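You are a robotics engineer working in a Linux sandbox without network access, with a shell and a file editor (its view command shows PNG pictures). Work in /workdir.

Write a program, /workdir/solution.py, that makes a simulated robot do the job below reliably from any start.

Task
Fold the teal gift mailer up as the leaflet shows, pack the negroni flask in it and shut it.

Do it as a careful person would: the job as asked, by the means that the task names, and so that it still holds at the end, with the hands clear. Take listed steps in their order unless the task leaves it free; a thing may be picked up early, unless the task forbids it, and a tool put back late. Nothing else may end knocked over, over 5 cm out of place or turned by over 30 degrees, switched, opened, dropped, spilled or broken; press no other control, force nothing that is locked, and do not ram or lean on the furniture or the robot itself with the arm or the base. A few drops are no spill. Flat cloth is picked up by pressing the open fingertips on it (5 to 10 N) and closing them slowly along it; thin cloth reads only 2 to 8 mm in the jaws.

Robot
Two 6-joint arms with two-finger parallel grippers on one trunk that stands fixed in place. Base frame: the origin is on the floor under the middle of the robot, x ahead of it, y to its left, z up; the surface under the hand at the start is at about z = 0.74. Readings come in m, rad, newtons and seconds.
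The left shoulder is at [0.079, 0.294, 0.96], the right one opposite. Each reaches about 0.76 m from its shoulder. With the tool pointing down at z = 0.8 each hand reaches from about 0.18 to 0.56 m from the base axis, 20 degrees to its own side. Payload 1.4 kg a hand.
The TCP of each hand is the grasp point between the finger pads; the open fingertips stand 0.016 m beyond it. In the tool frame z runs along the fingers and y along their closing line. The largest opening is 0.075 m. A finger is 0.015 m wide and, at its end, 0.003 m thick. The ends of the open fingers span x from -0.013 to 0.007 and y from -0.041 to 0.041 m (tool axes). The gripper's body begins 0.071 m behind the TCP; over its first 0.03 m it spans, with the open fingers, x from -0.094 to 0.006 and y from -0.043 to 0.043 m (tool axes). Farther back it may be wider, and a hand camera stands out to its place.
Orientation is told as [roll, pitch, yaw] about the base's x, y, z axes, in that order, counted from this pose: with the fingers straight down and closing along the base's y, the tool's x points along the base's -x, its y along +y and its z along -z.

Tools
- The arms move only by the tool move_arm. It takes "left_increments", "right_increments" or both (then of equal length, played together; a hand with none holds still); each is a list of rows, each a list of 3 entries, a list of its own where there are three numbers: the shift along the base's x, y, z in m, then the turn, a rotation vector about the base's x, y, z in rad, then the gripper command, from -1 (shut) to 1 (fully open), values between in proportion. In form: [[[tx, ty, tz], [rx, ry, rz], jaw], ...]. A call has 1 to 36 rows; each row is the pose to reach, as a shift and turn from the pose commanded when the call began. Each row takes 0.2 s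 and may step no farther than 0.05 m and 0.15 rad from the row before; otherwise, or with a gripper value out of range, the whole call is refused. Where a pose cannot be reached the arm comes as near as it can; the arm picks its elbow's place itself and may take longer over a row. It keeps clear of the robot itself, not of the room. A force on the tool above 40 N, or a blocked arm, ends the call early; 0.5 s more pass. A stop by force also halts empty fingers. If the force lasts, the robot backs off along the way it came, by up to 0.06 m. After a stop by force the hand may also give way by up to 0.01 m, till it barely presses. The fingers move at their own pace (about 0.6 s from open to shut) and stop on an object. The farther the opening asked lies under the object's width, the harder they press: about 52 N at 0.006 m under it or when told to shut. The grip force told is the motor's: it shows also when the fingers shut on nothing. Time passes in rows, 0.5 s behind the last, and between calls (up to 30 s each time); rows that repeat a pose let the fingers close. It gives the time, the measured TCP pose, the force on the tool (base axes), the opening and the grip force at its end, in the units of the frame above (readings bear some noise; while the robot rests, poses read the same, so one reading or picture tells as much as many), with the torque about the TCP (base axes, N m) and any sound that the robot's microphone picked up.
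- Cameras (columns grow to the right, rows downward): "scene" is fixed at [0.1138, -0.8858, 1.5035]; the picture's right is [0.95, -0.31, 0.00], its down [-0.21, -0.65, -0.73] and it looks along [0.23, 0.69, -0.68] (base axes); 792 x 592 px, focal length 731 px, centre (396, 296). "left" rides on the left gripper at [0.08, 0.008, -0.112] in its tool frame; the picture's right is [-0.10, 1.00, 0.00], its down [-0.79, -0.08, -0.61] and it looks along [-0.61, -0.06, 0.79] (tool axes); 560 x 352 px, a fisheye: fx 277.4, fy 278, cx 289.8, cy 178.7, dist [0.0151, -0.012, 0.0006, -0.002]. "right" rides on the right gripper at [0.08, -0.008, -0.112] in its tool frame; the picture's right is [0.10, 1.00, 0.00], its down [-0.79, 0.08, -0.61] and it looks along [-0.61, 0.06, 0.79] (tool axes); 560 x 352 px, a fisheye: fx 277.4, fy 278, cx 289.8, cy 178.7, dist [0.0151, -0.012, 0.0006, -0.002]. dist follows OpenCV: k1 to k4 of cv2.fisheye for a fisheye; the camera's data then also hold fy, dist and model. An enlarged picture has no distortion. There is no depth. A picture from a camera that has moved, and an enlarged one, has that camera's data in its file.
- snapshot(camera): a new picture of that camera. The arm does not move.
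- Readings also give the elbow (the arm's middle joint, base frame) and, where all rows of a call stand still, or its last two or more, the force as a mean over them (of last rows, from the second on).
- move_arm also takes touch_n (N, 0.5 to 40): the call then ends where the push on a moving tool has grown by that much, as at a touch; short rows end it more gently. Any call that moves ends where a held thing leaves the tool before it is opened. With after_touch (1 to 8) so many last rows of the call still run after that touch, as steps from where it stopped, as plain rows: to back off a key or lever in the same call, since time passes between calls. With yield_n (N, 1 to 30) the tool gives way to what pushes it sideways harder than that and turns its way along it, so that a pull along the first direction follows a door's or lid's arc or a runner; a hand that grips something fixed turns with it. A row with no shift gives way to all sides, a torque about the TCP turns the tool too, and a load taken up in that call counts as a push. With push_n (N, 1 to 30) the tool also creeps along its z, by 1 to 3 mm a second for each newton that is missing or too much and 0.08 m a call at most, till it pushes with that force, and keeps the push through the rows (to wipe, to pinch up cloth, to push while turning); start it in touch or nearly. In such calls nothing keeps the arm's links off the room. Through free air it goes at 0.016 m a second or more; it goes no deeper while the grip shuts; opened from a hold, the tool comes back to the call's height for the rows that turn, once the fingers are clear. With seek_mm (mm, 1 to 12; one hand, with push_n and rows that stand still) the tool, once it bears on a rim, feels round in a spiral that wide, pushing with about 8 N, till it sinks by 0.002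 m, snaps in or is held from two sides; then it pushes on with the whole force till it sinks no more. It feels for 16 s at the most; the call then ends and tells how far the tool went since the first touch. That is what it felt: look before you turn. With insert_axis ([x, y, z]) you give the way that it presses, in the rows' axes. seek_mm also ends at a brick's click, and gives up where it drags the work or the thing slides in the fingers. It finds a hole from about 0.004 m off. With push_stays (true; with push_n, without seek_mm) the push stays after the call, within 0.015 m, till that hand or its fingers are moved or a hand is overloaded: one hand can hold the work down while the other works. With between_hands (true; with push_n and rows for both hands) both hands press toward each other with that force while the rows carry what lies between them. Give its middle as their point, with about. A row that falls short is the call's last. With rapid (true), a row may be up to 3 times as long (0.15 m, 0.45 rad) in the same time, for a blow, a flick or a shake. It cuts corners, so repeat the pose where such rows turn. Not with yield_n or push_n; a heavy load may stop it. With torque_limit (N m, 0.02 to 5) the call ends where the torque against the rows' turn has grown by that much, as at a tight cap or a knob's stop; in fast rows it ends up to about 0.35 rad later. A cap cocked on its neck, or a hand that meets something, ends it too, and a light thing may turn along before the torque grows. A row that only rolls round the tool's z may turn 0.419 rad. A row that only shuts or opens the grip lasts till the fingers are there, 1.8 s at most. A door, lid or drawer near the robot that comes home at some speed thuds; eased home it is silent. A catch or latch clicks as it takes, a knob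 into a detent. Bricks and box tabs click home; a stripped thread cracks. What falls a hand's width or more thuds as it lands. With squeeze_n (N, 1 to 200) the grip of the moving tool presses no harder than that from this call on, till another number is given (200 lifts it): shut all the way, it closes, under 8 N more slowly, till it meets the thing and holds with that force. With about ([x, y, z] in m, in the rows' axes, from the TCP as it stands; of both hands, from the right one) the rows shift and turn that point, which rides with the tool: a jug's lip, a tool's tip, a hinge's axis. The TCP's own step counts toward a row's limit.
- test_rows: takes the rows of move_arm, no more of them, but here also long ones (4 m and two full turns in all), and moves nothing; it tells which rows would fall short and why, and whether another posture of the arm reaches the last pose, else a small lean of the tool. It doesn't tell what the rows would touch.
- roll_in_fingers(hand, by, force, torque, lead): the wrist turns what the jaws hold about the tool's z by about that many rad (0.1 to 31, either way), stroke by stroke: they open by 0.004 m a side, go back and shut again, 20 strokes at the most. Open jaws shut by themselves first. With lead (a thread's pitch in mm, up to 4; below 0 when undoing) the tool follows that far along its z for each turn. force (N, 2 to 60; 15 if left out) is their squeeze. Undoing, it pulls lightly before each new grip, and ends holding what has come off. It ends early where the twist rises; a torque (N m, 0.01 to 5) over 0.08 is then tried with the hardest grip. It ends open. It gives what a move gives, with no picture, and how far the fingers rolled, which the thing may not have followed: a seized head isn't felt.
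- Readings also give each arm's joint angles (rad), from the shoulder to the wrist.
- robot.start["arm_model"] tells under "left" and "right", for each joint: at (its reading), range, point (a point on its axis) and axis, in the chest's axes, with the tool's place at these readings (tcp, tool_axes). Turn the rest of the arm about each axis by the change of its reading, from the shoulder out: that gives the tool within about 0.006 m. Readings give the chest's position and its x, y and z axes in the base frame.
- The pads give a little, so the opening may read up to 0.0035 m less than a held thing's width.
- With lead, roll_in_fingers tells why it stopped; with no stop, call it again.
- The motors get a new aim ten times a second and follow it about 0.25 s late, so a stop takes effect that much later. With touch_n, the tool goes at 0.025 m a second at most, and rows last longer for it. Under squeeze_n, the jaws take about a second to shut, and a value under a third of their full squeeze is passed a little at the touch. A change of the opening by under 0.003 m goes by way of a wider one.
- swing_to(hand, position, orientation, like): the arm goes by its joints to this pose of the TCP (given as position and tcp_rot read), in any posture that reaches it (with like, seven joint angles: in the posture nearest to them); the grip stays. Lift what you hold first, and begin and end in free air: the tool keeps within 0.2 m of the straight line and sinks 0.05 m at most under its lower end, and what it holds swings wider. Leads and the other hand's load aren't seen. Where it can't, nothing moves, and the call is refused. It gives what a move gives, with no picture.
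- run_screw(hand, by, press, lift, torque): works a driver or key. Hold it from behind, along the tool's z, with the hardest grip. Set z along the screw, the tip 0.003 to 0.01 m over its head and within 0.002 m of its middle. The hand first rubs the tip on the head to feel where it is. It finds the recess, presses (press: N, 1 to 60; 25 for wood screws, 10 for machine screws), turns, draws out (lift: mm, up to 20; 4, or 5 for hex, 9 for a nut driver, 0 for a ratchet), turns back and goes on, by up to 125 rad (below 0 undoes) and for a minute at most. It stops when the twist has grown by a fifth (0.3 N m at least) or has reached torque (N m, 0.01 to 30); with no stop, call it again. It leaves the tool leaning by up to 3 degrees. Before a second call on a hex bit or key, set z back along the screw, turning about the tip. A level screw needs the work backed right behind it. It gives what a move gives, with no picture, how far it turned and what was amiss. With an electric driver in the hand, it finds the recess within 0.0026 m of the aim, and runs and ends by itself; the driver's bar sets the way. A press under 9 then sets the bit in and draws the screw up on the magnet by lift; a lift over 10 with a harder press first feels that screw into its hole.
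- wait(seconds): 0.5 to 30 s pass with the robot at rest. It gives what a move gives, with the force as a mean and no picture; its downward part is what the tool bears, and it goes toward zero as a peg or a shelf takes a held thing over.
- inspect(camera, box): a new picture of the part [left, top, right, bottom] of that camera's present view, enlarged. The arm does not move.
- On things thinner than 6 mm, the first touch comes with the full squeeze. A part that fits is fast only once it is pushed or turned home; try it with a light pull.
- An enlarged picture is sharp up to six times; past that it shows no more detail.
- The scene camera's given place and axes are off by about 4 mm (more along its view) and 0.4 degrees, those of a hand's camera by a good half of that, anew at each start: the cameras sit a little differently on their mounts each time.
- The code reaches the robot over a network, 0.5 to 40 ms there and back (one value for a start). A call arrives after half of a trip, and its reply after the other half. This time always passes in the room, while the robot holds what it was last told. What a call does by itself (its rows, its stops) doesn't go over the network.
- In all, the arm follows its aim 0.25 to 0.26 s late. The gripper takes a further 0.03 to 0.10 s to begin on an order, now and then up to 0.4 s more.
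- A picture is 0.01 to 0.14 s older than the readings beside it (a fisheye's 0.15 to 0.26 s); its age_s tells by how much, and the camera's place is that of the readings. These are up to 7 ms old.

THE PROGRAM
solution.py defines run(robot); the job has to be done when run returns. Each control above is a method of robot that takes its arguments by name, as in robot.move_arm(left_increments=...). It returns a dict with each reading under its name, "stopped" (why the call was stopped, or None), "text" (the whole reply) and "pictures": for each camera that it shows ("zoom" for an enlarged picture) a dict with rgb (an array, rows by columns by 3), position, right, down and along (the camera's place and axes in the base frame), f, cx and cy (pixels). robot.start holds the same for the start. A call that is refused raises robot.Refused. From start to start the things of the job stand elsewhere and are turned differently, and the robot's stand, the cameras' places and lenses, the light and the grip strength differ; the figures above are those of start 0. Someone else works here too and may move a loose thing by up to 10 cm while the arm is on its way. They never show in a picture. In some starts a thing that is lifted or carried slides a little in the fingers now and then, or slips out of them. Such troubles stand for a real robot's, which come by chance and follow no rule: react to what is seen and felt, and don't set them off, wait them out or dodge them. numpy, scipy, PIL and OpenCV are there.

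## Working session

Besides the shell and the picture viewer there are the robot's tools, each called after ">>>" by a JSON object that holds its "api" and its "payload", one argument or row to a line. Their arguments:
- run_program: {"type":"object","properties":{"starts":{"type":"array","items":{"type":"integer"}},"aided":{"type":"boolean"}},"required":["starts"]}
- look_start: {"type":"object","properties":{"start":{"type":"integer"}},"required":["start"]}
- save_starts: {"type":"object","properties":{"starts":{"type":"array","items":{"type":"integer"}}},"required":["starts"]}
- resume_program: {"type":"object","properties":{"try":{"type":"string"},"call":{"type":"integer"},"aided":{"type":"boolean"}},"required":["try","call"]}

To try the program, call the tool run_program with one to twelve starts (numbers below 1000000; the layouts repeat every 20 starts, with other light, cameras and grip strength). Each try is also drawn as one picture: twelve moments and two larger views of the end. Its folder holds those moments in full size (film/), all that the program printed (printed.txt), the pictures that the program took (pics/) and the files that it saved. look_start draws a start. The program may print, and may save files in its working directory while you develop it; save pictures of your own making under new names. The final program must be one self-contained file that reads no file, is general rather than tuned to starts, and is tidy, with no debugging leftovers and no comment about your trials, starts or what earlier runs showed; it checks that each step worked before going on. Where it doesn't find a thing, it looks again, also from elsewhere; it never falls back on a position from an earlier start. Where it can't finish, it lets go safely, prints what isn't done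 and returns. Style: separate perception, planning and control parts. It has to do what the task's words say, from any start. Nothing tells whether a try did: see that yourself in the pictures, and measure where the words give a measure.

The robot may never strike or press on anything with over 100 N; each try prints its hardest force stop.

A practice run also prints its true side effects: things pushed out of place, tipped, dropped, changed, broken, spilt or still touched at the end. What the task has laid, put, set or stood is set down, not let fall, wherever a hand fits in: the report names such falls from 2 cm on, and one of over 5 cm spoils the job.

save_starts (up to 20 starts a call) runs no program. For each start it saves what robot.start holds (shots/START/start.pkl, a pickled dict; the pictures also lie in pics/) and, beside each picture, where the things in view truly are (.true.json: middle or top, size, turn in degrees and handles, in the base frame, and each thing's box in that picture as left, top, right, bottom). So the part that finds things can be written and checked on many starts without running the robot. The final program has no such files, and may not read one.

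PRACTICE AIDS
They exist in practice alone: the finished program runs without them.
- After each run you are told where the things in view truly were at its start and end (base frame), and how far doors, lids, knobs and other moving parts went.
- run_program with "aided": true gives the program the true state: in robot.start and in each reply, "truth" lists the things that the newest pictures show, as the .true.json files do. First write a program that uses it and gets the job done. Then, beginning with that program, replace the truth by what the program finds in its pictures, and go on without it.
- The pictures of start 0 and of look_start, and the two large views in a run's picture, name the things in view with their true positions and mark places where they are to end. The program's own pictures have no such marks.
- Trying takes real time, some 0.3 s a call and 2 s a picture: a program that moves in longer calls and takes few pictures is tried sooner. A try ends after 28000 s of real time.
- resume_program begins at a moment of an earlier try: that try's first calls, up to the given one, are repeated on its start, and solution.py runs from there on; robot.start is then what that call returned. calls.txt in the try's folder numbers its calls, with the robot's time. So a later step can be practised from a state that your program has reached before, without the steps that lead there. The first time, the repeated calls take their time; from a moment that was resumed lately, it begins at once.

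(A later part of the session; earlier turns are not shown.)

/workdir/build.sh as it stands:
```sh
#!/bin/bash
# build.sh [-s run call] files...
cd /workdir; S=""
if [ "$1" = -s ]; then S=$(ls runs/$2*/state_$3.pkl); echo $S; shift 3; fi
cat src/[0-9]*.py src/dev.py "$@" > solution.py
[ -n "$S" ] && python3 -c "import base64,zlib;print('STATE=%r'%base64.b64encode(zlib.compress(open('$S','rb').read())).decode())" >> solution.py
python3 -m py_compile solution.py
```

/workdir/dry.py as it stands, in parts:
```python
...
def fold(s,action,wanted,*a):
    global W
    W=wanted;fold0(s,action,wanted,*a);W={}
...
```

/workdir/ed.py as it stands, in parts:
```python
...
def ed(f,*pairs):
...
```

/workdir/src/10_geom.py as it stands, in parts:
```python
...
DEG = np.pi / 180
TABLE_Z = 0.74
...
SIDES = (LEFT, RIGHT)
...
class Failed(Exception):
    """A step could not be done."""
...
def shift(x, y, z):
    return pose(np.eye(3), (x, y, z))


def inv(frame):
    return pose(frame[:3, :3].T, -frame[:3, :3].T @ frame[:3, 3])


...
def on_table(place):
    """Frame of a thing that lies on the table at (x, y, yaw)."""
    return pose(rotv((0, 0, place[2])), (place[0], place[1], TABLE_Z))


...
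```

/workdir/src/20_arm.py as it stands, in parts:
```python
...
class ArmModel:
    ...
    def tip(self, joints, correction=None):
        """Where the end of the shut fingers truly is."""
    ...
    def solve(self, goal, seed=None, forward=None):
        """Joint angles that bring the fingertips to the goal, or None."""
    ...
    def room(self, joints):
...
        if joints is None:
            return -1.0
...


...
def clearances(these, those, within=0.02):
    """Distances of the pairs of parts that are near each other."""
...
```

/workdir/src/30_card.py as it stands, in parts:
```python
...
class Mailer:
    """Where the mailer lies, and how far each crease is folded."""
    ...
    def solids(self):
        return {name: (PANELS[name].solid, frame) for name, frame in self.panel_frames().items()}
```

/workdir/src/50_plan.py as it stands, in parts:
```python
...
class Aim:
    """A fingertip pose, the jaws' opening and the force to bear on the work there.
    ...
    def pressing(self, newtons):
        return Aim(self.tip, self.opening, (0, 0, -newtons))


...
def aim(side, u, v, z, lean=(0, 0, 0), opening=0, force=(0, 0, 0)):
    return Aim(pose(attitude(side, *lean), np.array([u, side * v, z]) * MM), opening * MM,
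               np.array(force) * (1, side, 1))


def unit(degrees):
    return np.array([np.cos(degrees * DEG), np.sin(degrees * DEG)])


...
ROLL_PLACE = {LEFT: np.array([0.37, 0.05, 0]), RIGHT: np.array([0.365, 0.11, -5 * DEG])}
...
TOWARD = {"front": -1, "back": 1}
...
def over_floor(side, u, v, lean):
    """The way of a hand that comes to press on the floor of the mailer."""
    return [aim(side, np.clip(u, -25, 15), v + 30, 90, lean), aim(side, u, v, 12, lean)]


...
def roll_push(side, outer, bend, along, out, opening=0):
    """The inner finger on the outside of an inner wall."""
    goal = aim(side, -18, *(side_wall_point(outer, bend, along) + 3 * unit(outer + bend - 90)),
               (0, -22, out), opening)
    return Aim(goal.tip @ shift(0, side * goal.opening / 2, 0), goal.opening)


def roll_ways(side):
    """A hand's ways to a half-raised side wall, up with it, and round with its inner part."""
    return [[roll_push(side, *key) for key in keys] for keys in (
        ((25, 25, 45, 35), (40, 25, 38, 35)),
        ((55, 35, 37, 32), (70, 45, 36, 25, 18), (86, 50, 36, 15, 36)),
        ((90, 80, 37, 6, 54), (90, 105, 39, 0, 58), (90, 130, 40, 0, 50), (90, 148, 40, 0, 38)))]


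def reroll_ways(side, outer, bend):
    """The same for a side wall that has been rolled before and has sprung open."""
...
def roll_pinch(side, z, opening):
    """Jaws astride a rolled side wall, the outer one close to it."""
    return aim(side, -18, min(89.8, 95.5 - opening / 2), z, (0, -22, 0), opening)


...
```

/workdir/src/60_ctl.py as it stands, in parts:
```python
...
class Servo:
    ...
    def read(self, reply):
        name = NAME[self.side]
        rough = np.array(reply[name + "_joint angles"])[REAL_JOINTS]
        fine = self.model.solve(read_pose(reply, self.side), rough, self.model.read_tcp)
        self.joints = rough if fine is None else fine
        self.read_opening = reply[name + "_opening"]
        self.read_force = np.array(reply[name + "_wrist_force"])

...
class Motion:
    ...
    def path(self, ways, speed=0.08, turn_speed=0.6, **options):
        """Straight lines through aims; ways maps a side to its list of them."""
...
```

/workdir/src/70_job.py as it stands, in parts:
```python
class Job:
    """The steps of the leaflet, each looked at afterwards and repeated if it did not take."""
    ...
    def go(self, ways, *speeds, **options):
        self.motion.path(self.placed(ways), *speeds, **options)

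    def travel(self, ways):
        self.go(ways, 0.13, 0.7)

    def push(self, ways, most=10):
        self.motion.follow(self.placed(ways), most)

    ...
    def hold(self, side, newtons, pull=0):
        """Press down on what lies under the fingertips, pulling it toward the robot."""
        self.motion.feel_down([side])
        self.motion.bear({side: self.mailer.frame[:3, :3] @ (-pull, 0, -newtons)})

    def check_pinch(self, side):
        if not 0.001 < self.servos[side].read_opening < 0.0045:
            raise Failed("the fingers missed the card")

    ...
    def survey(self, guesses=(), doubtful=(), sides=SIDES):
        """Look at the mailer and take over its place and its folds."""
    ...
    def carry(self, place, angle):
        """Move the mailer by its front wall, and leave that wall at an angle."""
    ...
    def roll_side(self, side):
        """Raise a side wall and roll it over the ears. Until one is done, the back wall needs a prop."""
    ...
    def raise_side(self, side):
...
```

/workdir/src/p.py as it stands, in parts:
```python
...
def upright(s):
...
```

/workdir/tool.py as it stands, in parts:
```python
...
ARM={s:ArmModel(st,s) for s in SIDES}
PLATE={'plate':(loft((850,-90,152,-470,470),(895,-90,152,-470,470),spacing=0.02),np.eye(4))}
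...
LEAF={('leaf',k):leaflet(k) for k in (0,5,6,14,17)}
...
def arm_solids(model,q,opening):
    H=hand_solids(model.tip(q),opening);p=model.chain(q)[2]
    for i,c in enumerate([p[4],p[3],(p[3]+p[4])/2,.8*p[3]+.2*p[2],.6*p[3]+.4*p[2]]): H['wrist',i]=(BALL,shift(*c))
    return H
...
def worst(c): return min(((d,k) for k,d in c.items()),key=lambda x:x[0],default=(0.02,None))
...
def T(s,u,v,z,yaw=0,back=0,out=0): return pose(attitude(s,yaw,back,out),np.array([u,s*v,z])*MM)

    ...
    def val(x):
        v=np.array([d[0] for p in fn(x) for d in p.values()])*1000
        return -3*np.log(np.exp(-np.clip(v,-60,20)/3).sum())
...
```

```bash
cd /workdir && cat dry.py; sed -n '/^FULL_OPENING/,/^class ArmModel/p' src/20_arm.py; sed -n '/^def hand_solids/,$p' src/20_arm.py; sed -n '/^class Solid/,$p' src/10_geom.py; grep -h -B3 'other arm' runs/078_start10/dev.txt | cut -c1-260 | head -20
```

```text
import solution as S, os, sys, json, glob
from solution import *
import tool as TL
k=int(sys.argv[1]);first,last=(int(sys.argv[2]),int(sys.argv[3])) if len(sys.argv)>2 else (0,99)
st=pickle.load(open(f'shots/{k}/start.pkl','rb'));T={}
for f in glob.glob(f'shots/{k}/pics/*.true.json'):
    j=json.load(open(f));T.update({t['name']:t for t in (j if isinstance(j,list) else j['things'])})
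m=T['teal gift mailer'];m=np.r_[m['centre'][:2],(m['yaw']+90)*DEG];f=T['negroni flask'];F=[on_table((*f['centre'][:2],(f['yaw']+90)*DEG))@shift(-.014,0,0)]
LEAF={'leaf':TL.leaflet(k)} if last<4 else TL.LEAF
LOW=[];YM={}
def play(self,rows,**kw):
    count=max(len(a) for a in rows.values());worst={};stack=[f for f in traceback.extract_stack() if 'solution' in f.filename];names=[f.name for f in stack]
    free=set(names)&{'swing','travel','lift'};cs=J.mailer.folded(W if 'survey' in names and 'carry' not in names and 'raise_side' not in names else {}).solids();R.n+=1;R.t+=count*.2+.5
    for i in range(count):
        for s,a in rows.items():
            a=a[min(i,len(a)-1)];v=self.servos[s]
            if np.abs(a.joints-v.joints).max()>.4: worst['jump',s]=-np.abs(a.joints-v.joints).max()
            v.joints=v.wanted=v.sent=a.joints;v.opening=v.read_opening=a.opening;v.force=a.force
            r=min(v.model.room(a.joints),161*DEG-a.joints[2])
            if r<0.05: worst['room',s,int(a.joints[2]>158*DEG)]=min(worst.get(('room',s,int(a.joints[2]>158*DEG)),1),r/10)
        H={s:TL.arm_solids(v.model,v.joints,v.opening) for s,v in self.servos.items()}
        c=clearances(H[1],H[-1],0.018)
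        if 2<step<11:
            for so,at in H[1].values(): p=apply(at,so.points);LOW.append(p[p[:,2]<TABLE_Z+.042]);YM[step]=max(YM.get(step,0),round(p[:,1].max(),3))
        for s in rows:
            c.update(clearances(H[s],TL.PLATE,0.01))
            if s<0: c.update(clearances(H[s],LEAF,0.012))
            if free: c.update({((s,k[0]),k[1]):d for k,d in clearances(H[s],cs,0.004).items() if k[1]!='floor'})
            for k,(so,at) in H[s].items():
                z=apply(at,so.corners)[:,2].min()-TABLE_Z
                if z<(-0.008 if k[-1]==0 else 0.005): c[k,'table']=z
        for k,d in c.items(): worst[k]=min(worst.get(k,1),d)
    if worst: print(' ',R.n,[f.line[:60] for f in stack if f.name not in('play','path','swing','go','follow','push','travel','lift')][-1],str([(k,round(float(d)*1000)) for k,d in sorted(worst.items(),key=lambda x:x[1])[:2]]).replace("'",''))
class R:
    start=st;Refused=KeyError;n=0;t=0
    def __getattr__(s,n): return lambda **k:dict(st,text='')
J=Job(R());_s=[J.sight(J.motion.view(d,st)) for d in(0,1,-1)];TB=Table(_s[1:],Mailer(m),F[0])
Motion.play=play;Job.look=lambda s,*a:[None];Job.sight=lambda s,v:type('x',(),dict(view=type('v',(),dict(side=0))));Job.sight_blank=Job.check_pinch=lambda *a:None;Job.holds_flask=Job.flask_inside=lambda *a:True
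Job.look=lambda s,*a:[s.sight(0)];Calibration.solve=lambda s:20;Servo.learn=lambda s:0
S.find_blank=lambda s:m if step<1 else J.mailer.place
S.find_flask=lambda s,*a:a[0] if a else F[0]
def sfd(s,o,f=Job.set_flask_down): t=s.servos[1].tip();F[0]=on_table((*t[:2,3],np.arctan2(t[1,0],t[0,0])+np.pi*(GR[0][0,0]<0)));return f(s,o)
def tf(s,p,f=Job.take_flask): r=f(s,p);GR[0]=r[0];print('  take pitch %.0f roll %.0f'%(np.arcsin(r[0][2,0])/DEG,np.arcsin(r[0][2,1])/DEG));return r
def cx(s,f=Job.coax_flask): f(s);F[0]=s.flask;print('  coax')
GR=[0];Job.set_flask_down,Job.take_flask,Job.coax_flask=sfd,tf,cx;S.Table=lambda *a:TB
MailerFit.find=lambda s,g,d:(g[0] if len(g)<2 or d==['front'] else g[1],1);W={};fold0=Job.fold
def fold(s,action,wanted,*a):
    global W
    W=wanted;fold0(s,action,wanted,*a);W={}
def retreat(s): raise SystemExit(traceback.format_exc()[-700:])
Job.fold=fold;Job.retreat=retreat;lock=Job.lock_side
def lk(s,side): lock(s,side);s.motion.clicks=1
Job.lock_side=lk
def fd(s,sides,*a,**k): s.path({d:[Aim(shift(0,0,-.008 if len(sides)<2 else -.012)@s.servos[d].aim().tip,s.servos[d].opening)] for d in sides})
Motion.feel_down=fd
J=Job(R())
for step,(name,fn,a) in enumerate(J.steps()):
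    if step>last: break
    if last>3: print(step,name,R.n,round(R.t))
    fn(*a)
print('dry done',k,R.n,round(R.t),J.site/MM,F[0][:2,3]/MM,round(np.arctan2(F[0][1,0],F[0][0,0])/DEG),[(round(np.arctan2(e[1],e[0])/DEG),round(e[2]/MM)) for e in TB.edges])

if len(sys.argv)>4: pickle.dump(np.vstack(LOW),open('low.pkl','wb'));print(YM)
FULL_OPENING = 0.075


def hand_solids(tip, opening):
    """The parts of a hand: name -> (solid, frame)."""
    parts = {name: (solid, tip) for name, solid in HAND_BODY.items()}
    for s in SIDES:
        for i, solid in enumerate(FINGER[s]):
            parts["finger", s, i] = (solid, tip @ shift(0, s * opening / 2, 0))
    return parts


def clearances(these, those, within=0.02):
    """Distances of the pairs of parts that are near each other."""
    found = {}
    for name, (a, at_a) in these.items():
        middle, back = apply(at_a, a.middle), inv(at_a)
        for other, (b, at_b) in those.items():
            if np.linalg.norm(middle - apply(at_b, b.middle)) < a.radius + b.radius + within:
                b_in_a = back @ at_b
                distance = min(a.distance(apply(b_in_a, b.points)).min(),
                               b.distance(apply(inv(b_in_a), a.points)).min())
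                if distance < within:
                    found[name, other] = distance
    return found


def hand_solids(tip, opening):
    """The parts of a hand: name -> (solid, frame)."""
    parts = {name: (solid, tip) for name, solid in HAND_BODY.items()}
    for s in SIDES:
        for i, solid in enumerate(FINGER[s]):
            parts["finger", s, i] = (solid, tip @ shift(0, s * opening / 2, 0))
    return parts


def clearances(these, those, within=0.02):
    """Distances of the pairs of parts that are near each other."""
    found = {}
    for name, (a, at_a) in these.items():
        middle, back = apply(at_a, a.middle), inv(at_a)
        for other, (b, at_b) in those.items():
            if np.linalg.norm(middle - apply(at_b, b.middle)) < a.radius + b.radius + within:
                b_in_a = back @ at_b
                distance = min(a.distance(apply(b_in_a, b.points)).min(),
                               b.distance(apply(inv(b_in_a), a.points)).min())
                if distance < within:
                    found[name, other] = distance
    return found


334 push  r[-16,104,93] e[2,-4,2] F[-2,-3,2] o18.5 | Rtop=32 Lfear=80 Rfear=86 Router=77 Rbear=85 (366,103,-5.0) 
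335 push  r[-16,86,86] e[1,-2,1] F[-2,-3,1] o36.4 | Rinner=7.9 Rtop=38 Rfear=89 Router=90 Rbear=91 (366,103,-5.0) 
336 push  r[-18,81,69] e[-1,1,1] F[-0,-4,2] o54.3 | Rtop=59 Rinner=17 Rfear=95 Rbear=99 (366,103,-5.0) 
  !! 337 move_arm ['right hand out of reach, approached as far as the arm can: row 2 (row 2: the arm would meet the other arm; short by 0.006 m and 0.035 rad)']
## FAIL 337 roll_side>push an arm was stopped on its way
337 push  r[-18,80,60] e[0,-0,0] F[-2,-3,2] o58.2 | Rtop=64 Rinner=28 (366,103,-5.0) 
  !! 338 move_arm ['left hand out of reach, approached as far as the arm can: row 1 (row 1: the arm would meet the other arm; short by 0.013 m and 0.052 rad)']
## FAIL 338 roll_side>retreat an arm was stopped on its way
338 retreat  l[-17,36,4] e[0,0,0] F[-4,2,23] o11.8 | Rfear=92 (366,104,-5.0) 
  !! 339 move_arm ['left hand out of reach, approached as far as the arm can: row 2 (row 2: the arm would meet the other arm; short by 0.016 m and 0.0 rad)']
```

```bash
cd /workdir && cat tool.py; sed -n 1,162p src/20_arm.py
```

```text
import glob
for _f in sorted(glob.glob('src/[1-6]*.py')): exec(open(_f).read())
import itertools
np.set_printoptions(precision=1,suppress=True,linewidth=200)
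st=pickle.load(open('shots/0/start.pkl','rb'))
ARM={s:ArmModel(st,s) for s in SIDES}
PLATE={'plate':(loft((850,-90,152,-470,470),(895,-90,152,-470,470),spacing=0.02),np.eye(4))}
def leaflet(k):
    a,b=pickle.load(open('/workdir/lay.pkl','rb'))[k][:2];t=(b-a)/np.linalg.norm(b-a);n=np.array([-t[1],t[0],0])
    a=b-t*max(.42,np.linalg.norm(b-a))
    return Solid([p+o for p in(a,b) for o in(0*n,.2*n,.1*n+[0,0,.28])],0.02),np.eye(4)
LEAF={('leaf',k):leaflet(k) for k in (0,5,6,14,17)}
_ball=np.array([v for v in itertools.product((-1,0,1),repeat=3) if any(v)],float);BALL=Solid(_ball/np.linalg.norm(_ball,axis=1)[:,None]*.04,1)
def arm_solids(model,q,opening):
    H=hand_solids(model.tip(q),opening);p=model.chain(q)[2]
    for i,c in enumerate([p[4],p[3],(p[3]+p[4])/2,.8*p[3]+.2*p[2],.6*p[3]+.4*p[2]]): H['wrist',i]=(BALL,shift(*c))
    return H
def low(H): return min(apply(at,so.corners)[:,2].min()-TABLE_Z+(0.006 if k[0]=='finger' and k[-1]==0 else 0) for k,(so,at) in H.items())
def worst(c): return min(((d,k) for k,d in c.items()),key=lambda x:x[0],default=(0.02,None))
def probe(B,s,tip,o=0,folds=(),skip=lambda a,b:False,other=None,seed=None):
    q=ARM[s].solve(B@tip,seed);r=ARM[s].room(q)
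    if r<0: return dict(room=(r*.1,None))
    H=arm_solids(ARM[s],q,o*MM);out=dict(room=(r*.1,q),table=(low(H),None),plate=worst(clearances(H,PLATE)))
    if s<0: out['leaf']=worst(clearances(H,LEAF))
    if other: out['other']=worst(clearances(H,other))
    if folds: out['card']=min((worst({k:d for k,d in clearances(H,card_solids(f,B)).items() if not skip(*k)}) for f in folds),key=lambda x:x[0])
    return out
def score(p): return min(v[0] for v in p.values())*1000
def say(p): return ' '.join(f"{k}={v[0]*1000:.0f}"+(f"{v[1]}" if k in('card','other') else '') for k,v in p.items() if v[0]<.0199).replace("'",'')
def T(s,u,v,z,yaw=0,back=0,out=0): return pose(attitude(s,yaw,back,out),np.array([u,s*v,z])*MM)

def sweep(B,s,keys,folds,panel,n=3,other=None,o=0,step=1):
    f=dict(folds);q=None
    for a,b in zip(keys[:1]+keys,keys):
        W={}
        for k in np.linspace(a,b,n+1)[1:]:
            t=T(s,*k[:6]);o=k[6] if len(k)>6 else 0;H=hand_solids(B@t,o*MM)
            for _ in range(60):
                c=clearances(H,{panel:card_solids(f,B)[panel]},0.0)
                if not c: break
                f[panel]=f.get(panel,0)+step;last=worst(c)[1][0]
            p=probe(B,s,t,o,[f],lambda a,b:b==panel,other,q);q=p['room'][1]
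            for kk,v in p.items():
                if v[0]<W.get(kk,(9,))[0]: W[kk]=v
        print(np.array(b).round().astype(int),'->',f.get(panel,0),say(W))
    return f
def held(B,s,*k,o=0): return arm_solids(ARM[s],ARM[s].solve(B@T(s,*k)),o*MM)
def best(fn,x0,sd,n=150,seed=0):
    """random search; fn(x) -> list of probes"""
    rng=np.random.default_rng(seed);x=np.array(x0,float);sd=np.array(sd,float)
    def val(x):
        v=np.array([d[0] for p in fn(x) for d in p.values()])*1000
        return -3*np.log(np.exp(-np.clip(v,-60,20)/3).sum())
    b=val(x)
    for i in range(n):
        y=x+sd*rng.normal(size=len(x))*(1-.8*i/n)*(rng.random(len(x))<.7);c=val(y)
        if c>b: x,b=y,c
    print(x.round(),'|',' | '.join(say(p) for p in fn(x)));return x
# =============================================================================
# Model of an arm and its hand
# =============================================================================

TIP = shift(0, 0, 0.016)
REAL_JOINTS = [0, 1, 3, 4, 5, 6]
ELBOW_RANGE = 23 * DEG, 162 * DEG


class ArmModel:
    """Kinematics as read from the motors, and as corrected by the cameras.

    The correction holds: joint zeros (6), sag of the joints under gravity (6),
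    seat of the arm (6) and seat of the hand's camera (6).
    """

    SPREAD = np.r_[[0.02, 0.03, 0.03, 0.05, 0.05, 0.05], [1e-5, 0.002, 0.003, 0.02, 0.02, 0.02],
                   [0.012] * 3, [0.025] * 3, [0.002] * 3, [0.004] * 3]

    def __init__(self, start, side):
        given = start["arm_model"][NAME[side]]
        chest = pose(np.array(start["chest axes"]).T, start["chest position"])
        self.side = side
        self.rest = np.array(given["at"])[REAL_JOINTS]
        self.low, self.high = np.array(given["range"])[REAL_JOINTS].T
        self.low[2], self.high[2] = ELBOW_RANGE
        self.points = apply(chest, given["point"])[REAL_JOINTS]
        axes = np.array(given["axis"])[REAL_JOINTS] @ chest[:3, :3].T
        self.axes = axes / np.linalg.norm(axes, axis=1)[:, None]
        self.tool = pose(rotv(logr(chest[:3, :3] @ np.array(given["tool_axes"]).T)),
                         apply(chest, given["tcp"]))
        self.mount = inv(read_pose(start, side)) @ camera_pose(start["pictures"][NAME[side]])
        self.correction = np.zeros(len(self.SPREAD))

    def chain(self, joints):
        """Read TCP pose, and each joint's axis and a point on it."""
        turn, offset = np.eye(3), np.zeros(3)
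        axes, points = np.empty((6, 3)), np.empty((6, 3))
        for i, angle in enumerate(joints - self.rest):
            axes[i] = turn @ self.axes[i]
            points[i] = turn @ self.points[i] + offset
            turn = turn @ rotv(self.axes[i] * angle)
            offset = points[i] - turn @ self.points[i]
        return pose(turn, offset) @ self.tool, axes, points

    def read_tcp(self, joints):
        return self.chain(joints)[0]

    def jacobian(self, joints):
        tcp, axes, points = self.chain(joints)
        return np.vstack([cross(axes, (tcp @ TIP)[:3, 3] - points).T, axes.T])

    def tip(self, joints, correction=None):
        """Where the end of the shut fingers truly is."""
        fix = self.correction if correction is None else correction
        tcp, axes, points = self.chain(joints)
        load = -10 * cross(axes, apply(tcp, (-0.044, 0, -0.13)) - points)[:, 2]
        seat = shift(*self.points[0])
        return (seat @ delta(fix[12:18]) @ inv(seat)
                @ self.read_tcp(joints + fix[:6] + fix[6:12] * load) @ TIP)

    def camera(self, joints, correction=None):
        fix = self.correction if correction is None else correction
        return self.tip(joints, fix) @ inv(TIP) @ self.mount @ delta(fix[18:])

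    def posture(self, goal):
        """Rough joint angles for a goal, with the elbow up."""
        way = goal[:3, 3] - self.points[0]
        swing = -self.side * np.arctan2(way[1], way[0])
        yaw = np.arctan2(-goal[0, 1] - goal[1, 0], goal[1, 1] - goal[0, 0])
        return np.array([swing, 0.6, 1.6, 0.9, np.pi / 2, wrap(swing + self.side * yaw)])

    def solve(self, goal, seed=None, forward=None):
        """Joint angles that bring the fingertips to the goal, or None."""
        forward = forward or self.tip
        joints = np.array(self.posture(goal) if seed is None else seed, float)
        for _ in range(30):
            miss = gap(goal, forward(joints))
            if np.abs(miss).max() < 2e-5:
                return joints
            jac = self.jacobian(joints)
            step = jac.T @ np.linalg.solve(jac @ jac.T + 1e-5 * np.eye(6), miss)
            joints += step * min(1, 0.4 / np.abs(step).max())
        return None

    def reach(self, goal, seed=None):
        """Joint angles within their ranges for the goal; where need be, the hand leans a little off it."""
        joints = self.solve(goal, seed)
        if self.room(joints) > 0.015:
            return joints
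        start = next(guess for guess in (joints, seed, self.posture(goal)) if guess is not None)
        joints = least_squares(lambda trial: gap(goal, self.tip(trial)) * (100, 100, 100, 1, 1, 1),
                               np.clip(start, self.low + 0.02, self.high - 0.02),
                               bounds=(self.low + 0.015, self.high - 0.015), max_nfev=40).x
        miss = gap(goal, self.tip(joints))
        if np.linalg.norm(miss[:3]) > 0.002 or np.linalg.norm(miss[3:]) > 0.3:
            raise Failed(f"the {NAME[self.side]} hand cannot reach its work")
        return joints

    def room(self, joints):
        """Distance (rad) from the ends of the joints' ranges."""
        if joints is None:
            return -1.0
        return min((joints - self.low).min(), (self.high - joints).min())


def read_pose(reply, side):
    turn = Rotation.from_euler("xyz", reply[NAME[side] + "_tcp_rot"]).as_matrix()
    return pose(turn @ DOWN, reply[NAME[side] + "_position"])


def camera_pose(picture):
    axes = np.array([picture["right"], picture["down"], picture["along"]]).T
    return pose(rotv(logr(axes)), picture["position"])


class Solid:
    """A convex body, with points spread along its edges."""

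    def __init__(self, corners, spacing=0.004):
        self.corners = np.array(corners, float)
        hull = ConvexHull(self.corners)
        self.planes = np.unique(hull.equations.round(6), axis=0)
        points = [self.corners]
        for face, neighbours in enumerate(hull.neighbors):
            for skip, other in enumerate(neighbours):
                if other > face and hull.equations[face, :3] @ hull.equations[other, :3] < 0.999:
                    a, b = self.corners[np.delete(hull.simplices[face], skip)]
                    points.append(np.linspace(a, b, int(np.linalg.norm(b - a) / spacing) + 2)[1:-1])
        self.points = np.vstack(points)
        self.middle = self.corners.mean(0)
        self.radius = np.linalg.norm(self.corners - self.middle, axis=1).max()

    def distance(self, points):
        return (points @ self.planes[:, :3].T + self.planes[:, 3]).max(1)

    def hides(self, eye, points, margin=0.0):
        """Which of the lines from the eye to the points pass through the body."""
        start = self.planes[:, :3] @ eye + self.planes[:, 3] - margin
        rate = (points - eye) @ self.planes[:, :3].T + 1e-12
        at = -start / rate
        return np.where(rate < 0, at, 0).max(1) < np.where(rate > 0, at, 1).min(1)


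def loft(*sections, spacing=0.004):
    """Solid through rectangles (z, x0, x1, y0, y1), given in mm."""
    return Solid([np.array([x, y, z]) * MM for z, x0, x1, y0, y1 in sections
                  for x in (x0, x1) for y in (y0, y1)], spacing)


FINGER_SECTIONS = [(0, -7, 6, 0, 3), (-25, -26, 7, 0, 6.5), (-58, -50, 8, 1.5, 15),
                   (-75, -94, 8, 2.5, 20), (-85, -94, 8, 3, 21)]
FINGER = {s: [loft(*[(z, x0, x1, s * y0, s * y1) for z, x0, x1, y0, y1 in pair])
              for pair in zip(FINGER_SECTIONS, FINGER_SECTIONS[1:])] for s in SIDES}
HAND_BODY = {
    "rail": loft((-85, -98, 12, -50, 50), (-112, -98, 12, -50, 50), spacing=0.008),
    "motor": loft((-112, -90, -14, -30, 30), (-220, -76, -12, -32, 32), spacing=0.008),
    "camera": loft((-113, 64, 100, -21, 21), (-150, 64, 100, -21, 21), spacing=0.008),
    "bracket": loft((-125, -14, 70, -12, 12), (-150, -14, 70, -12, 12), spacing=0.008)}
FULL_OPENING = 0.075
```

```bash
cd /workdir && ls runs/078_start0 runs/078_start0/film | head -60 | tr '\n' ' '; grep -h 'other arm' runs/*/dev.txt | wc -l; grep -l 'other arm' runs/*/dev.txt
```

```text
runs/078_start0: calls.txt dev.txt film film.png fit_027.pkl fit_046.pkl fit_061.pkl fit_085.pkl fit_109.pkl fit_115.pkl fit_132.pkl fit_156.pkl fit_162.pkl fit_190.pkl fit_196.pkl fit_225.pkl fit_231.pkl fit_247.pkl fit_290.pkl fit_296.pkl fit_299.pkl fit_335.pkl fit_341.pkl fit_344.pkl fit_379.pkl fit_385.pkl fit_388.pkl fit_424.pkl flask_009_-1.pkl flask_009_0.pkl flask_009_1.pkl flask_011_1.pkl flask_024_1.pkl pics printed.txt solution.py state_109.pkl state_132.pkl state_156.pkl state_190.pkl state_225.pkl state_24.pkl state_61.pkl state_85.pkl state_9.pkl  runs/078_start0/film: 00_0s.png 01_34s.png 02_55s.png 03_92s.png 04_115s.png 05_171s.png 06_215s.png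 07_307s.png 08_381s.png 09_526s.png 10_616s.png 11_677s.png 4
runs/062_start0/dev.txt
runs/078_start10/dev.txt
```

```bash
cd /workdir && cat > s8.py <<'E'
from tool import *
import sys
side=int(sys.argv[1]);B=on_table(ROLL_PLACE[side])
folds={'front':85,'back':88,('outer',side):90,('top',side):80,('inner',side):100}
for s in SIDES: folds['front ear',s]=folds['back ear',s]=88
if side<0: folds.update({('outer',1):90,('top',1):85,('inner',1):95})
cs=Mailer(ROLL_PLACE[side],folds).solids()
def ev(x):
    up,bp,uq,yaw,back,out=x
    a=B@T(side,up,89.8,12,0,bp,0);b=B@T(-side,uq,86.5,59,yaw,back,out)
    qa,qb=ARM[side].solve(a),ARM[-side].solve(b)
    ra,rb=ARM[side].room(qa),ARM[-side].room(qb)
    if min(ra,rb)<0: return dict(room=-50+min(ra,rb)*50)
    A,H=arm_solids(ARM[side],qa,.009),arm_solids(ARM[-side],qb,0)
    fing=lambda h:{k:v for k,v in h.items() if k[0]=='finger' and k[-1]<2}
    c=clearances(A,H,.06);o=min([d+(.012 if k[0] in fing(A) and k[1] in fing(H) else 0) for k,d in c.items()]+[.06])
    e=(inv(B)@b)[:3,0];e=e*np.sign(e[1]*side);slope=np.arctan2(e[2],abs(e[1]))/DEG
    card=min(worst({k:d for k,d in clearances(h,cs).items() if not(k[0][0]=='finger' and (k[1]=='floor' or k[1][1]==side and k[1][0]!='wing'))})[0] for h in(A,H))
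    return dict(room=min(ra,rb)*100,other=o*1000-25,card=card*2000,plate=min(worst(clearances(h,PLATE,.03))[0] for h in(A,H))*1000-8,leaf=worst(clearances(A if side<0 else H,LEAF))[0]*1000,span=(13*abs(e[1])-8)*5,s0=slope+8,s1=30-slope,uq=(48-abs(uq))*3)
rng=np.random.default_rng(0)
for x0 in ((-25,-25,40,70,5,25),(30,-5,-35,120,-25,25),(30,0,-35,60,-25,25),(30,-5,-35,-45,-25,25)):
    x=np.array(x0,float);val=lambda x:-3*np.log(np.exp(-np.clip(list(ev(x).values()),-120,25)/3).sum());b=val(x)
    for i in range(500):
        y=x+np.array([8,8,8,15,10,10])*rng.normal(size=6)*(1-.85*i/500)*(rng.random(6)<.6);c=val(y)
        if c>b: x,b=y,c
    print(side,x.round(),{k:round(v) for k,v in ev(x).items()},flush=True)
E
(timeout 500 python3 s8.py 1 & timeout 500 python3 s8.py -1; wait); for k in 0 2 5 7 10 18; do awk '/^#### step 9/{p=1} p&&/lock_side/{exit} {if(match($0,/\| .*front=[0-9]+/)){s=substr($0,RSTART,RLENGTH);sub(/.*front=/,"",s);f=s}} END{print f}' runs/078_start$k/dev.txt; done
```

```text
-1 [-44.  -3.  34.  59.  23.  45.] {'room': 4, 'other': 35, 'card': -9, 'plate': 12, 'leaf': 20, 'span': 5, 's0': 39, 's1': -1, 'uq': 41}
1 [-43.  -6.  46.  43.  27.  33.] {'room': 7, 'other': 35, 'card': -3, 'plate': 12, 'leaf': 20, 'span': 4, 's0': 12, 's1': 26, 'uq': 7}
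-1 [ 28.   4. -39.  98. -18.  14.] {'room': 25, 'other': 35, 'card': -24, 'plate': 12, 'leaf': 20, 'span': 23, 's0': 19, 's1': 19, 'uq': 26}
1 [ 27.  22. -14.  87. -35.  10.] {'room': 18, 'other': 35, 'card': -16, 'plate': 12, 'leaf': 20, 'span': 24, 's0': 19, 's1': 19, 'uq': 103}
1 [ 19.  28. -28.  86. -42.   9.] {'room': 6, 'other': 35, 'card': -15, 'plate': 12, 'leaf': 20, 'span': 24, 's0': 19, 's1': 19, 'uq': 60}
-1 [ 27.   4. -12.  95. -23.  16.] {'room': 26, 'other': 34, 'card': -24, 'plate': 12, 'leaf': 20, 'span': 23, 's0': 21, 's1': 17, 'uq': 107}
1 [ 20.  27. -27. -80.   3.  11.] {'room': 6, 'other': 35, 'card': -15, 'plate': 12, 'leaf': 20, 'span': 23, 's0': 20, 's1': 18, 'uq': 64}
-1 [ 30.   4. -33. -78. -15.  15.] {'room': 34, 'other': 35, 'card': -24, 'plate': 12, 'leaf': 20, 'span': 22, 's0': 19, 's1': 19, 'uq': 45}
78
82
81
78
81
81
```

```bash
cd /workdir && sed -i 's/uq,86.5,59/uq,-86.5,59/' s8.py && (timeout 550 python3 s8.py 1 & timeout 550 python3 s8.py -1; wait)
```

```text
1 [-21. -52.  45.  45.  22.  51.] {'room': 3, 'other': 17, 'card': -4, 'plate': 12, 'leaf': 20, 'span': -3, 's0': 36, 's1': 2, 'uq': 8}
-1 [-22. -49.  46.  51.  27.  47.] {'room': 12, 'other': 16, 'card': -4, 'plate': 12, 'leaf': 20, 'span': 2, 's0': 32, 's1': 6, 'uq': 7}
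-1 [120.  -9. -43. 104. -36.  25.] {'room': 25, 'other': 15, 'card': -11, 'plate': 12, 'leaf': 20, 'span': 19, 's0': 23, 's1': 15, 'uq': 15}
1 [ 31.  20. -39.  79. -49.   4.] {'room': 25, 'other': 8, 'card': -17, 'plate': 3, 'leaf': 20, 'span': 23, 's0': 20, 's1': 18, 'uq': 27}
-1 [ 29.   4. -47.  45.   4.  54.] {'room': 45, 'other': -22, 'card': -24, 'plate': 12, 'leaf': 20, 'span': -12, 's0': 59, 's1': -21, 'uq': 3}
1 [ 29.   4. -47.  45.   4.  54.] {'room': 69, 'other': -22, 'card': -24, 'plate': 12, 'leaf': 20, 'span': -12, 's0': 59, 's1': -21, 'uq': 3}
1 [ 25.  24. -43. -64. -44.  36.] {'room': 5, 'other': 10, 'card': -16, 'plate': 5, 'leaf': 20, 'span': 14, 's0': 21, 's1': 17, 'uq': 14}
-1 [ 28.   4. -23. -48. -32.  55.] {'room': 18, 'other': -1, 'card': -24, 'plate': 12, 'leaf': 20, 'span': -1, 's0': 32, 's1': 6, 'uq': 76}
```

```bash
cd /workdir && cat ed.py; awk '/^#### step 9/{p=1} p' runs/078_start0/dev.txt | cut -c1-190 | sed -n 63,102p | grep -v swing; echo; grep -B9 -m1 'a hand is blocked' runs/078_start7/dev.txt | cut -c1-190
```

```text
import sys
def ed(f,*pairs):
    f=[x for x in __import__('glob').glob('src/%s*.py'%f)][0];s=open(f).read()
    for a,b in zip(pairs[::2],pairs[1::2]):
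        if isinstance(a,tuple):
            i=s.index(a[0]);j=s.index(a[1],i+1);s=s[:i]+b+s[j:]
        else:
            assert s.count(a)==1,(s.count(a),a);s=s.replace(a,b)
    open(f,'w').write(s)
## 290 fit (379,49,-1.9) front=79 back=75 Lfear=72 Lbear=73 Louter=49 Ltop=40 Linner=63 Rfear=76 Rbear=78 a=0.87 3s
##   true (-5,2,0.1) Linner=72 Ltop=33 Lbear=76 Lfear=79 back=91
292 carry  l[-58,29,23] e[1,1,-0] F[1,-3,4] o2.2 |  (384,48,-2.0) 
293 carry  l[-53,26,86] e[1,-2,1] F[0,0,-2] o30.2 | front=83 Louter=49 (386,45,0.0) 
## 296 fit (381,47,-0.2) front=81 back=75 Lfear=74 Lbear=73 Louter=47 Ltop=40 Linner=65 Rfear=76 Rbear=79 a=0.87 1s
##   true (-5,2,-0.2) Linner=72 Ltop=33 Rfear=79 Lfear=80 Lwing=-1.0
## 299 fit (381,46,-0.2) front=81 back=75 Lfear=73 Lbear=73 Louter=45 Ltop=50 Linner=56 Rfear=76 Rbear=78 a=0.85 1s
##   true (-5,1,-0.2) Linner=72 Ltop=33 Louter=49 Rfear=79 Lfear=80
300 travel  l[-26,200,110] e[-1,-0,-0] F[-2,-0,0] o29.7 r[-16,41,11] e[-1,1,-1] F[-2,-2,2] o0.0 |  (386,45,0.0) 
301 hold>feel_down  r[-16,40,7] e[-1,0,0] F[0,0,2] o0.0 |  (386,45,0.0) 
302 hold>feel_down  r[-15,40,6] e[-0,-0,2] F[-0,-1,10] o0.0 |  (386,45,0.0) 
303 hold>bear  r[-17,41,3] e[-2,1,-3] F[-3,-3,25] o0.0 |  (386,45,0.0) 
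304 roll_side  l[-18,135,57] e[-4,-0,-1] F[-1,0,2] o66.1 |  (386,45,0.0) 
305 lift  r[-15,38,91] e[0,-2,0] F[0,-1,-2] o0.0 |  (385,45,0.0) 
306 roll_side  r[31,92,41] e[-1,1,-0] F[1,2,4] o2.0 | Rbear=89 back=74 (386,46,0.0) 
307 roll_side  r[29,92,39] e[-2,1,-1] F[1,2,8] o2.0 | back=76 (386,46,0.0) 
308 push  l[-16,114,41] e[-2,-0,-0] F[1,0,2] o58.0 | Ltop=36 Linner=78 Louter=54 (387,46,-1.0) 
309 push  l[-11,84,48] e[6,-5,5] F[-0,-0,-2] o48.2 | Lfear=86 Louter=77 Lbear=85 front=80 (387,46,-1.0) 
310 push  l[-11,70,42] e[7,-7,4] F[-1,1,8] o46.5 | Linner=101 Ltop=14 Lfear=92 Louter=91 Lbear=108 (390,42,1.0) 
311 roll_side  r[21,92,31] e[-1,1,-2] F[1,1,5] o2.0 | Linner=94 Ltop=34 Lfear=88 Louter=84 Lbear=89 back=92 (389,42,1.0) 
312 push  l[-14,76,33] e[4,-3,2] F[-0,0,8] o42.0 | Linner=107 Ltop=26 Louter=86 (389,42,1.0) 
313 push  l[-13,78,30] e[5,-4,4] F[-3,-0,19] o39.2 | Linner=113 Ltop=23 Lwing=3.0 (389,42,1.0) 
  !! 314 move_arm ['stopped in row 1 (left hand): the held thing left the tool; the commanded pose is now the measured one']
315 lock_side>push  l[-14,78,19] e[4,-1,-1] F[-2,0,16] o32.8 | Linner=121 Louter=89 Ltop=28 (389,42,0.0) 
316 lock_side>push  l[-20,77,5] e[-2,1,-5] F[2,-1,3] o38.1 | Linner=108 Ltop=39 (388,43,1.0) 
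317 lock_side  l[-20,90,6] e[-2,1,-4] F[5,-4,0] o8.4 | Lfear=90 Louter=90 Linner=123 Ltop=56 back=90 (387,45,1.0) 
318 lock_side  l[-19,92,7] e[-1,2,-3] F[1,-3,-0] o9.0 | Linner=120 Ltop=59 front=82 (387,45,1.0) 
319 lock_side  l[-23,93,-1] e[-5,3,-6] F[-2,0,28] o9.0 |  (387,45,0.0) 
320 lock_side  l[-19,89,8] e[-1,-0,-2] F[-1,-0,-2] o12.9 | Ltop=56 (388,45,0.0) 
321 lock_side  l[-20,91,7] e[-2,1,-3] F[4,-4,-0] o8.4 |  (387,45,1.0) 
322 lock_side  l[-19,91,7] e[-1,1,-3] F[2,-2,0] o9.0 | Ltop=59 (388,45,0.0) 
323 lock_side  l[-25,94,-3] e[-7,4,-8] F[-6,1,32] o9.2 |  (388,45,0.0) 
324 lock_side  l[-18,90,7] e[0,1,-3] F[1,-1,-3] o13.4 | Linner=118 Ltop=57 (389,46,0.0) 
325 lock_side  l[-19,91,7] e[-1,1,-3] F[3,-2,-0] o8.4 | Linner=122 (389,45,0.0) 
326 lock_side  l[-19,91,7] e[-1,1,-3] F[1,-0,-1] o8.7 | Ltop=59 (388,45,0.0) 
327 lock_side  l[-26,94,-4] e[-8,4,-9] F[-4,2,33] o9.0 | Linner=119 Ltop=61 (388,45,0.0) 

328 roll_side  l[-16,135,57] e[-2,-0,-0] F[-0,2,2] o66.3 |  (384,44,-1.0) 
329 lift  r[-13,39,93] e[2,-2,0] F[0,-1,-2] o0.0 |  (383,43,-1.0) 
330 roll_side  r[32,92,41] e[-1,1,-1] F[-3,-2,2] o2.0 | Rbear=89 (385,46,-1.0) 
331 roll_side  r[29,92,39] e[-2,1,-2] F[0,2,9] o2.0 |  (385,46,-2.0) 
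332 push  l[-15,114,42] e[-1,-1,1] F[-1,1,2] o58.4 | Ltop=38 Linner=77 Louter=55 Lfear=82 Lbear=79 (385,46,-2.0) 
333 push  l[-15,81,49] e[2,-8,5] F[-1,2,3] o48.6 | Ltop=33 Lfear=88 Louter=81 Lbear=115 front=82 (386,46,-2.0) 
334 push  l[-11,65,45] e[7,-13,7] F[-4,2,19] o48.2 | Linner=105 Rbear=92 Ltop=3.0 Lfear=103 Louter=92 Lbear=132 back=80 (391,39,0.0) 
335 roll_side  r[26,94,35] e[4,3,2] F[4,-0,8] o2.2 | Linner=87 Ltop=21 Lfear=120 Lbear=145 back=85 (389,39,-1.0) 
336 push  l[-15,67,38] e[3,-12,7] F[-6,5,32] o46.4 | Linner=90 Ltop=19 (389,39,-1.0) 
## FAIL 336 roll_side>push a hand is blocked
```

```bash
cd /workdir && cat > /tmp/e.py <<'E'
from ed import ed
ed('50',('def reroll_ways','def roll_pinch'),'''def reroll_ways(side, start):
    """The same for a side wall that has been rolled and has sprung open: the outer finger raises it."""
    def at(outer, out, opening, height=42):
        goal = aim(side, -18, *((93.2, 1.3) + height * unit(outer) + 1.5 * unit(outer - 90)), (0, -22, out), opening)
        return Aim(goal.tip @ shift(0, -side * goal.opening / 2, 0), goal.opening)

    start = np.clip(start, 40, 70)
    return ([at(start - 12, 45, 75, height) for height in (85, 44)],
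            [at(*key) for key in ((start + 5, 42, 72), (76, 34, 70), (89, 24, 66))],
            [at(89, 10, 50)] + [roll_push(side, *key) for key in (
                (89, 122, 40, 2, 46), (90, 138, 40, 0, 42), (90, 148, 40, 0, 38))])


''',('def back_prop','UPRIGHT'),'''def ear_prop(side, wall, angle, opening=0, above=0):
    """Jaws astride a folded ear, by which they set its wall's angle."""
    u, z = (54, 1.3 + above) + 34 * unit(angle) + 30 * unit(angle + 90)
    lean = 55 - angle if wall == "back" else angle - 108
    return aim(side, TOWARD[wall] * (u - 0.3 * above), 91, z, (0, lean, 0), opening)


''')
ed('70',('    def roll_side','    def raise_side'),'''    def roll_side(self, side):
        """Raise a side wall, roll it over the ears and latch its tabs in the floor."""
        outer, top, inner = (("outer", side), ("top", side), ("inner", side))
        loose = self.mailer.folds["outer", -side] < 80

        def action():
            self.carry(ROLL_PLACE[side], 90)
            if self.mailer.folds[outer] > 8:
                self.survey(doubtful=[top, inner])
            self.motion.clicks = 0
            if self.mailer.folds[outer] > 78:
                self.travel({side: [roll_pinch(side, z, 38) for z in (90, 40)]})
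            else:
                self.roll_over(side, loose)
            self.pinch_side(side)
            if loose or self.mailer.folds["front"] < 85:
                self.prop(-side, "front", 82)
                self.go({side: [roll_pinch(side, 10, 0)] * 5}, squeeze_n=8)
                self.go({-side: [ear_prop(-side, "front", angle).pressing(8) for angle in (88, 95)]})
            self.latch_side(side)
            self.let_go(-side)
            above, near, on = (aim(side, -18, 88, z, (0, -22, 5)) for z in (85, 60, 57))
            self.go({side: [above, near] + [on.pressing(10)] * 8 + [above]})

        square = dict.fromkeys(("front", "back", ("front ear", side), ("back ear", side), outer), 89)
        self.fold(action, {**square, top: 86, inner: 93}, {outer: 80}, ["back", "front", outer],
                  [{outer: 50, top: 42, inner: 62}, {outer: 45, top: 26, inner: 6}], heard=True)

    def let_go(self, side):
        now = self.servos[side].aim()
        if now.tip[2, 3] < TABLE_Z + 0.06:
            opening = 0.04 if self.servos[side].read_opening > 0.001 else 0
            self.motion.path({side: [Aim(shift(x, 0, z) @ now.tip, opening)
                                     for x, z in ((0, 0.002), (-0.015, TABLE_Z + 0.09 - now.tip[2, 3]))]}, 0.1)

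    def prop(self, side, wall, angle):
        self.let_go(side)
        self.go({side: [ear_prop(side, wall, angle, *key) for key in ((40, 45), (40,), (0,), (0,))]}, 0.1)
        self.check_pinch(side)
        self.go({side: [ear_prop(side, wall, angle + 2).pressing(8)]})

    def roll_over(self, side, loose):
        """While the back wall is loose, the other hand keeps it upright."""
        self.travel({side: [aim(side, -25, 200, 110, (0, -16, 15), 30)],
                     -side: over_floor(-side, -15, 50, (0, -23, 9))})
        self.hold(-side, 17)
        folds = self.mailer.folds
        if folds["top", side] + folds["inner", side] > 65:
            approach, raising, rolling = reroll_ways(side, folds["outer", side])
        else:
            approach, raising, rolling = roll_ways(side)
            if folds["outer", side] < 30:
                self.raise_side(side)
                approach = approach[-1:]
        self.go({side: approach})
        if loose:
            self.prop(-side, "back", 77)
        self.push({side: raising})
        if loose:
            self.go({-side: [ear_prop(-side, "back", angle).pressing(8) for angle in (86, 94)]})
        self.push({side: rolling}, 12)

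''',('    def lock_side','        for squeeze in'),'''    def pinch_side(self, side):
        self.push({side: [roll_pinch(side, 20, 32), roll_pinch(side, 10, 38)]}, 6)
        for openings in ((26, 14, 0, 0), (14, 0, 0), (14, 0, 0)):
            self.go({side: [roll_pinch(side, 10, opening) for opening in openings]}, 0.03)
            if 0.006 < self.servos[side].read_opening < 0.0105:
                return
        raise Failed("the side wall does not close over the ears")

    def latch_side(self, side):
        """Wipe down the pinched wall until its tabs click."""
''',('    def seat_side','    # ---- the lid'),'',
'sprung=(), leniency=1.5):','sprung=(), leniency=1.5, heard=False):',
'''sprung lists others that it may leave.
''','''sprung lists others that it may leave.
        With heard, a click must have come as well.
''',
'''            if all(self.mailer.folds[crease] >= angle - leniency * repeat for crease, angle in least.items()):
''','''            folded = all(self.mailer.folds[crease] >= angle - leniency * repeat for crease, angle in least.items())
            if folded and (self.motion.clicks or not heard):
''')
E
python3 /tmp/e.py 2>&1 || PYTHONPATH=. python3 /tmp/e.py; sed -i 's/Job.lock_side/Job.latch_side/g; s/def fold(s,action,wanted,\*a):/def fold(s,action,wanted,*a,**k):/; s/fold0(s,action,wanted,\*a)/fold0(s,action,wanted,*a,**k)/; s/c=clearances(H\[1\],H\[-1\],0.018)/c=clearances(H[1],H[-1],0.035)/' dry.py
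python3 - <<'E'
s=open('/workdir/dry.py').read()
s=s.replace("Job.latch_side=lk\n","Job.latch_side=lk\ndef ps(s,side,f=Job.pinch_side):\n    try: f(s,side)\n    except Failed: pass\nJob.pinch_side=ps\n")
open('/workdir/dry.py','w').write(s)
E
./build.sh && timeout 500 python3 dry.py 0 2>&1 | cut -c1-210
```

```text
0 find the blank 0 0
  2 self.swing({s: aim(s, *key, 75) for s in SIDES}) [(((finger, -1, 2), (finger, 1, 2)), 32), (((finger, -1, 2), (finger, 1, 3)), 34)]
1 move the flask aside 3 7
  take pitch 0 roll 0
2 pull the blank into reach 11 17
3 measure the arms 24 33
  27 self.motion.swing({LEFT: left.moved(middle), RIGHT: right.mo [(((finger, 1, 2), (finger, -1, 2)), 35)]
  28 self.motion.swing({LEFT: left.moved(middle), RIGHT: right.mo [(((finger, -1, 3), (finger, 1, 2)), 25), (((finger, -1, 2), (finger, 1, 2)), 29)]
  29 self.motion.swing({LEFT: left.moved(middle), RIGHT: right.mo [(((finger, -1, 2), (leaf, 5)), 10)]
4 raise the front wall 31 51
  38 self.go({side: [at(angle, -4, table, 12) for angle in (1, 2, [((rail, (finger, 1, 2)), 19), ((rail, (finger, -1, 2)), 19)]
  39 self.go({LEFT: [at(38, 6, table + 2), at(34, 16, table)]}, 0 [((rail, (finger, 1, 2)), 19), ((rail, (finger, -1, 2)), 19)]
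5 crease the front wall 48 92
  54 self.push({LEFT: [front_push(angle, 44, newtons=newtons) [((rail, rail), 30)]
  55 self.push({LEFT: [front_push(angle, 44, newtons=newtons) [((rail, rail), 22), (((finger, 1, 0), rail), 34)]
  56 self.push({LEFT: [front_push(angle, 44, newtons=newtons) [((rail, rail), 15), (((finger, 1, 1), rail), 28)]
  57 self.path({s: [Aim(self.servos[s].tip(), self.servos[s].open [((rail, rail), 15), (((finger, 1, 1), rail), 28)]
  58 self.go({LEFT: [front_push(angle, 42, 5) for angle in (135,  [((rail, rail), 15), (((finger, 1, 1), rail), 29)]
  60 self.swing({s: lookout(s, self.packed).moved(shift(0, 0, ris [(((finger, 1, 3), (finger, 1, 2)), 30), (((finger, 1, 2), (finger, 1, 2)), 31)]
6 raise the back wall 60 113
7 fold the left ears in 77 153
  90 self.push({side: around}) [((rail, (finger, -1, 2)), 21), ((rail, (finger, 1, 2)), 24)]
  91 self.push({side: around}) [((rail, (finger, -1, 2)), 17), ((rail, (finger, 1, 2)), 20)]
  92 self.push({side: around}) [((rail, (finger, -1, 2)), 16), ((rail, (finger, 1, 2)), 19)]
  93 self.travel({side: leave}) [((rail, (finger, -1, 2)), 24), ((rail, (finger, 1, 2)), 27)]
  94 self.travel({side: come}) [((room, 1, 1), 2)]
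  98 self.push({side: around}) [(((finger, -1, 2), (finger, 1, 2)), 35), (((finger, -1, 2), (finger, -1, 2)), 35)]
  99 self.push({side: around}) [((rail, (finger, 1, 2)), 19), ((rail, (finger, -1, 2)), 19)]
  100 self.push({side: around}) [((rail, (finger, 1, 2)), 14), ((rail, (finger, -1, 2)), 14)]
  101 self.push({side: around}) [((rail, (finger, 1, 2)), 13), ((rail, (finger, -1, 2)), 13)]
  102 self.travel({side: leave}) [((rail, (finger, -1, 2)), 21), ((rail, (finger, 1, 2)), 21)]
8 fold the right ears in 104 196
  112 self.travel({side: come}) [((motor, (leaf, 14)), 11)]
  117 self.push({side: around}) [(((finger, 1, 2), rail), 21), (((finger, -1, 2), rail), 24)]
  118 self.push({side: around}) [(((finger, 1, 2), rail), 17), (((finger, -1, 2), rail), 20)]
  119 self.push({side: around}) [(((finger, 1, 2), rail), 16), (((finger, -1, 2), rail), 19)]
  120 self.travel({side: leave}) [(((finger, 1, 2), rail), 24), (((finger, -1, 2), rail), 27)]
  125 self.push({side: around}) [(((finger, 1, 2), (finger, -1, 2)), 35), (((finger, 1, 2), (finger, 1, 2)), 35)]
  126 self.push({side: around}) [(((finger, -1, 2), rail), 19), (((finger, 1, 2), rail), 19)]
  127 self.push({side: around}) [(((finger, -1, 2), rail), 14), (((finger, 1, 2), rail), 14)]
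  128 self.push({side: around}) [(((finger, -1, 2), rail), 13), (((finger, 1, 2), rail), 13)]
  129 self.travel({side: leave}) [(((finger, -1, 2), rail), 21), (((finger, 1, 2), rail), 21)]
9 roll the left wall over 131 239
10 roll the right wall over 194 333
  199 self.travel({side: [aim(side, -25, 200, 110, (0, -16, 15), 3 [(((1, (finger, 1, 2)), (wing, 1)), 3), (((1, (finger, 1, 2)), lid), 3)]
11 pack the flask 248 415
  take pitch 0 roll 0
12 fold the lid's right wing 264 447
  266 self.go({side: [wing_pinch(side, start, opening) for opening [((camera, (leaf, 14)), 11)]
  267 self.go(wing_turn(side, self.mailer, place, zip(angles, np.l [((rail, camera), 17)]
  268 self.go(wing_turn(side, self.mailer, place, ((140, 0.5), (13 [((rail, camera), 25)]
13 fold the lid's left wing 271 464
  274 self.go(wing_turn(side, self.mailer, place, zip(angles, np.l [((camera, rail), 17)]
  275 self.go(wing_turn(side, self.mailer, place, ((140, 0.5), (13 [((camera, rail), 33)]
14 fold the tuck flap 278 480
15 shut the lid 287 497
  312 self.lift(RIGHT, 60) [(((-1, (finger, -1, 0)), (outer, -1)), 2), (((-1, (finger, -1, 0)), (top, -1)), 2)]
dry done 0 313 527 [ 0. -0.  0.] [378.3  55.5] 90 [(91, 497)]
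```

```bash
cd /workdir && echo 'STOP=11;Job.TRIES=2' > /tmp/stop.py && ./build.sh -s 078_start0 225 src/z.py /tmp/stop.py
```

```text
runs/078_start0/state_225.pkl
```

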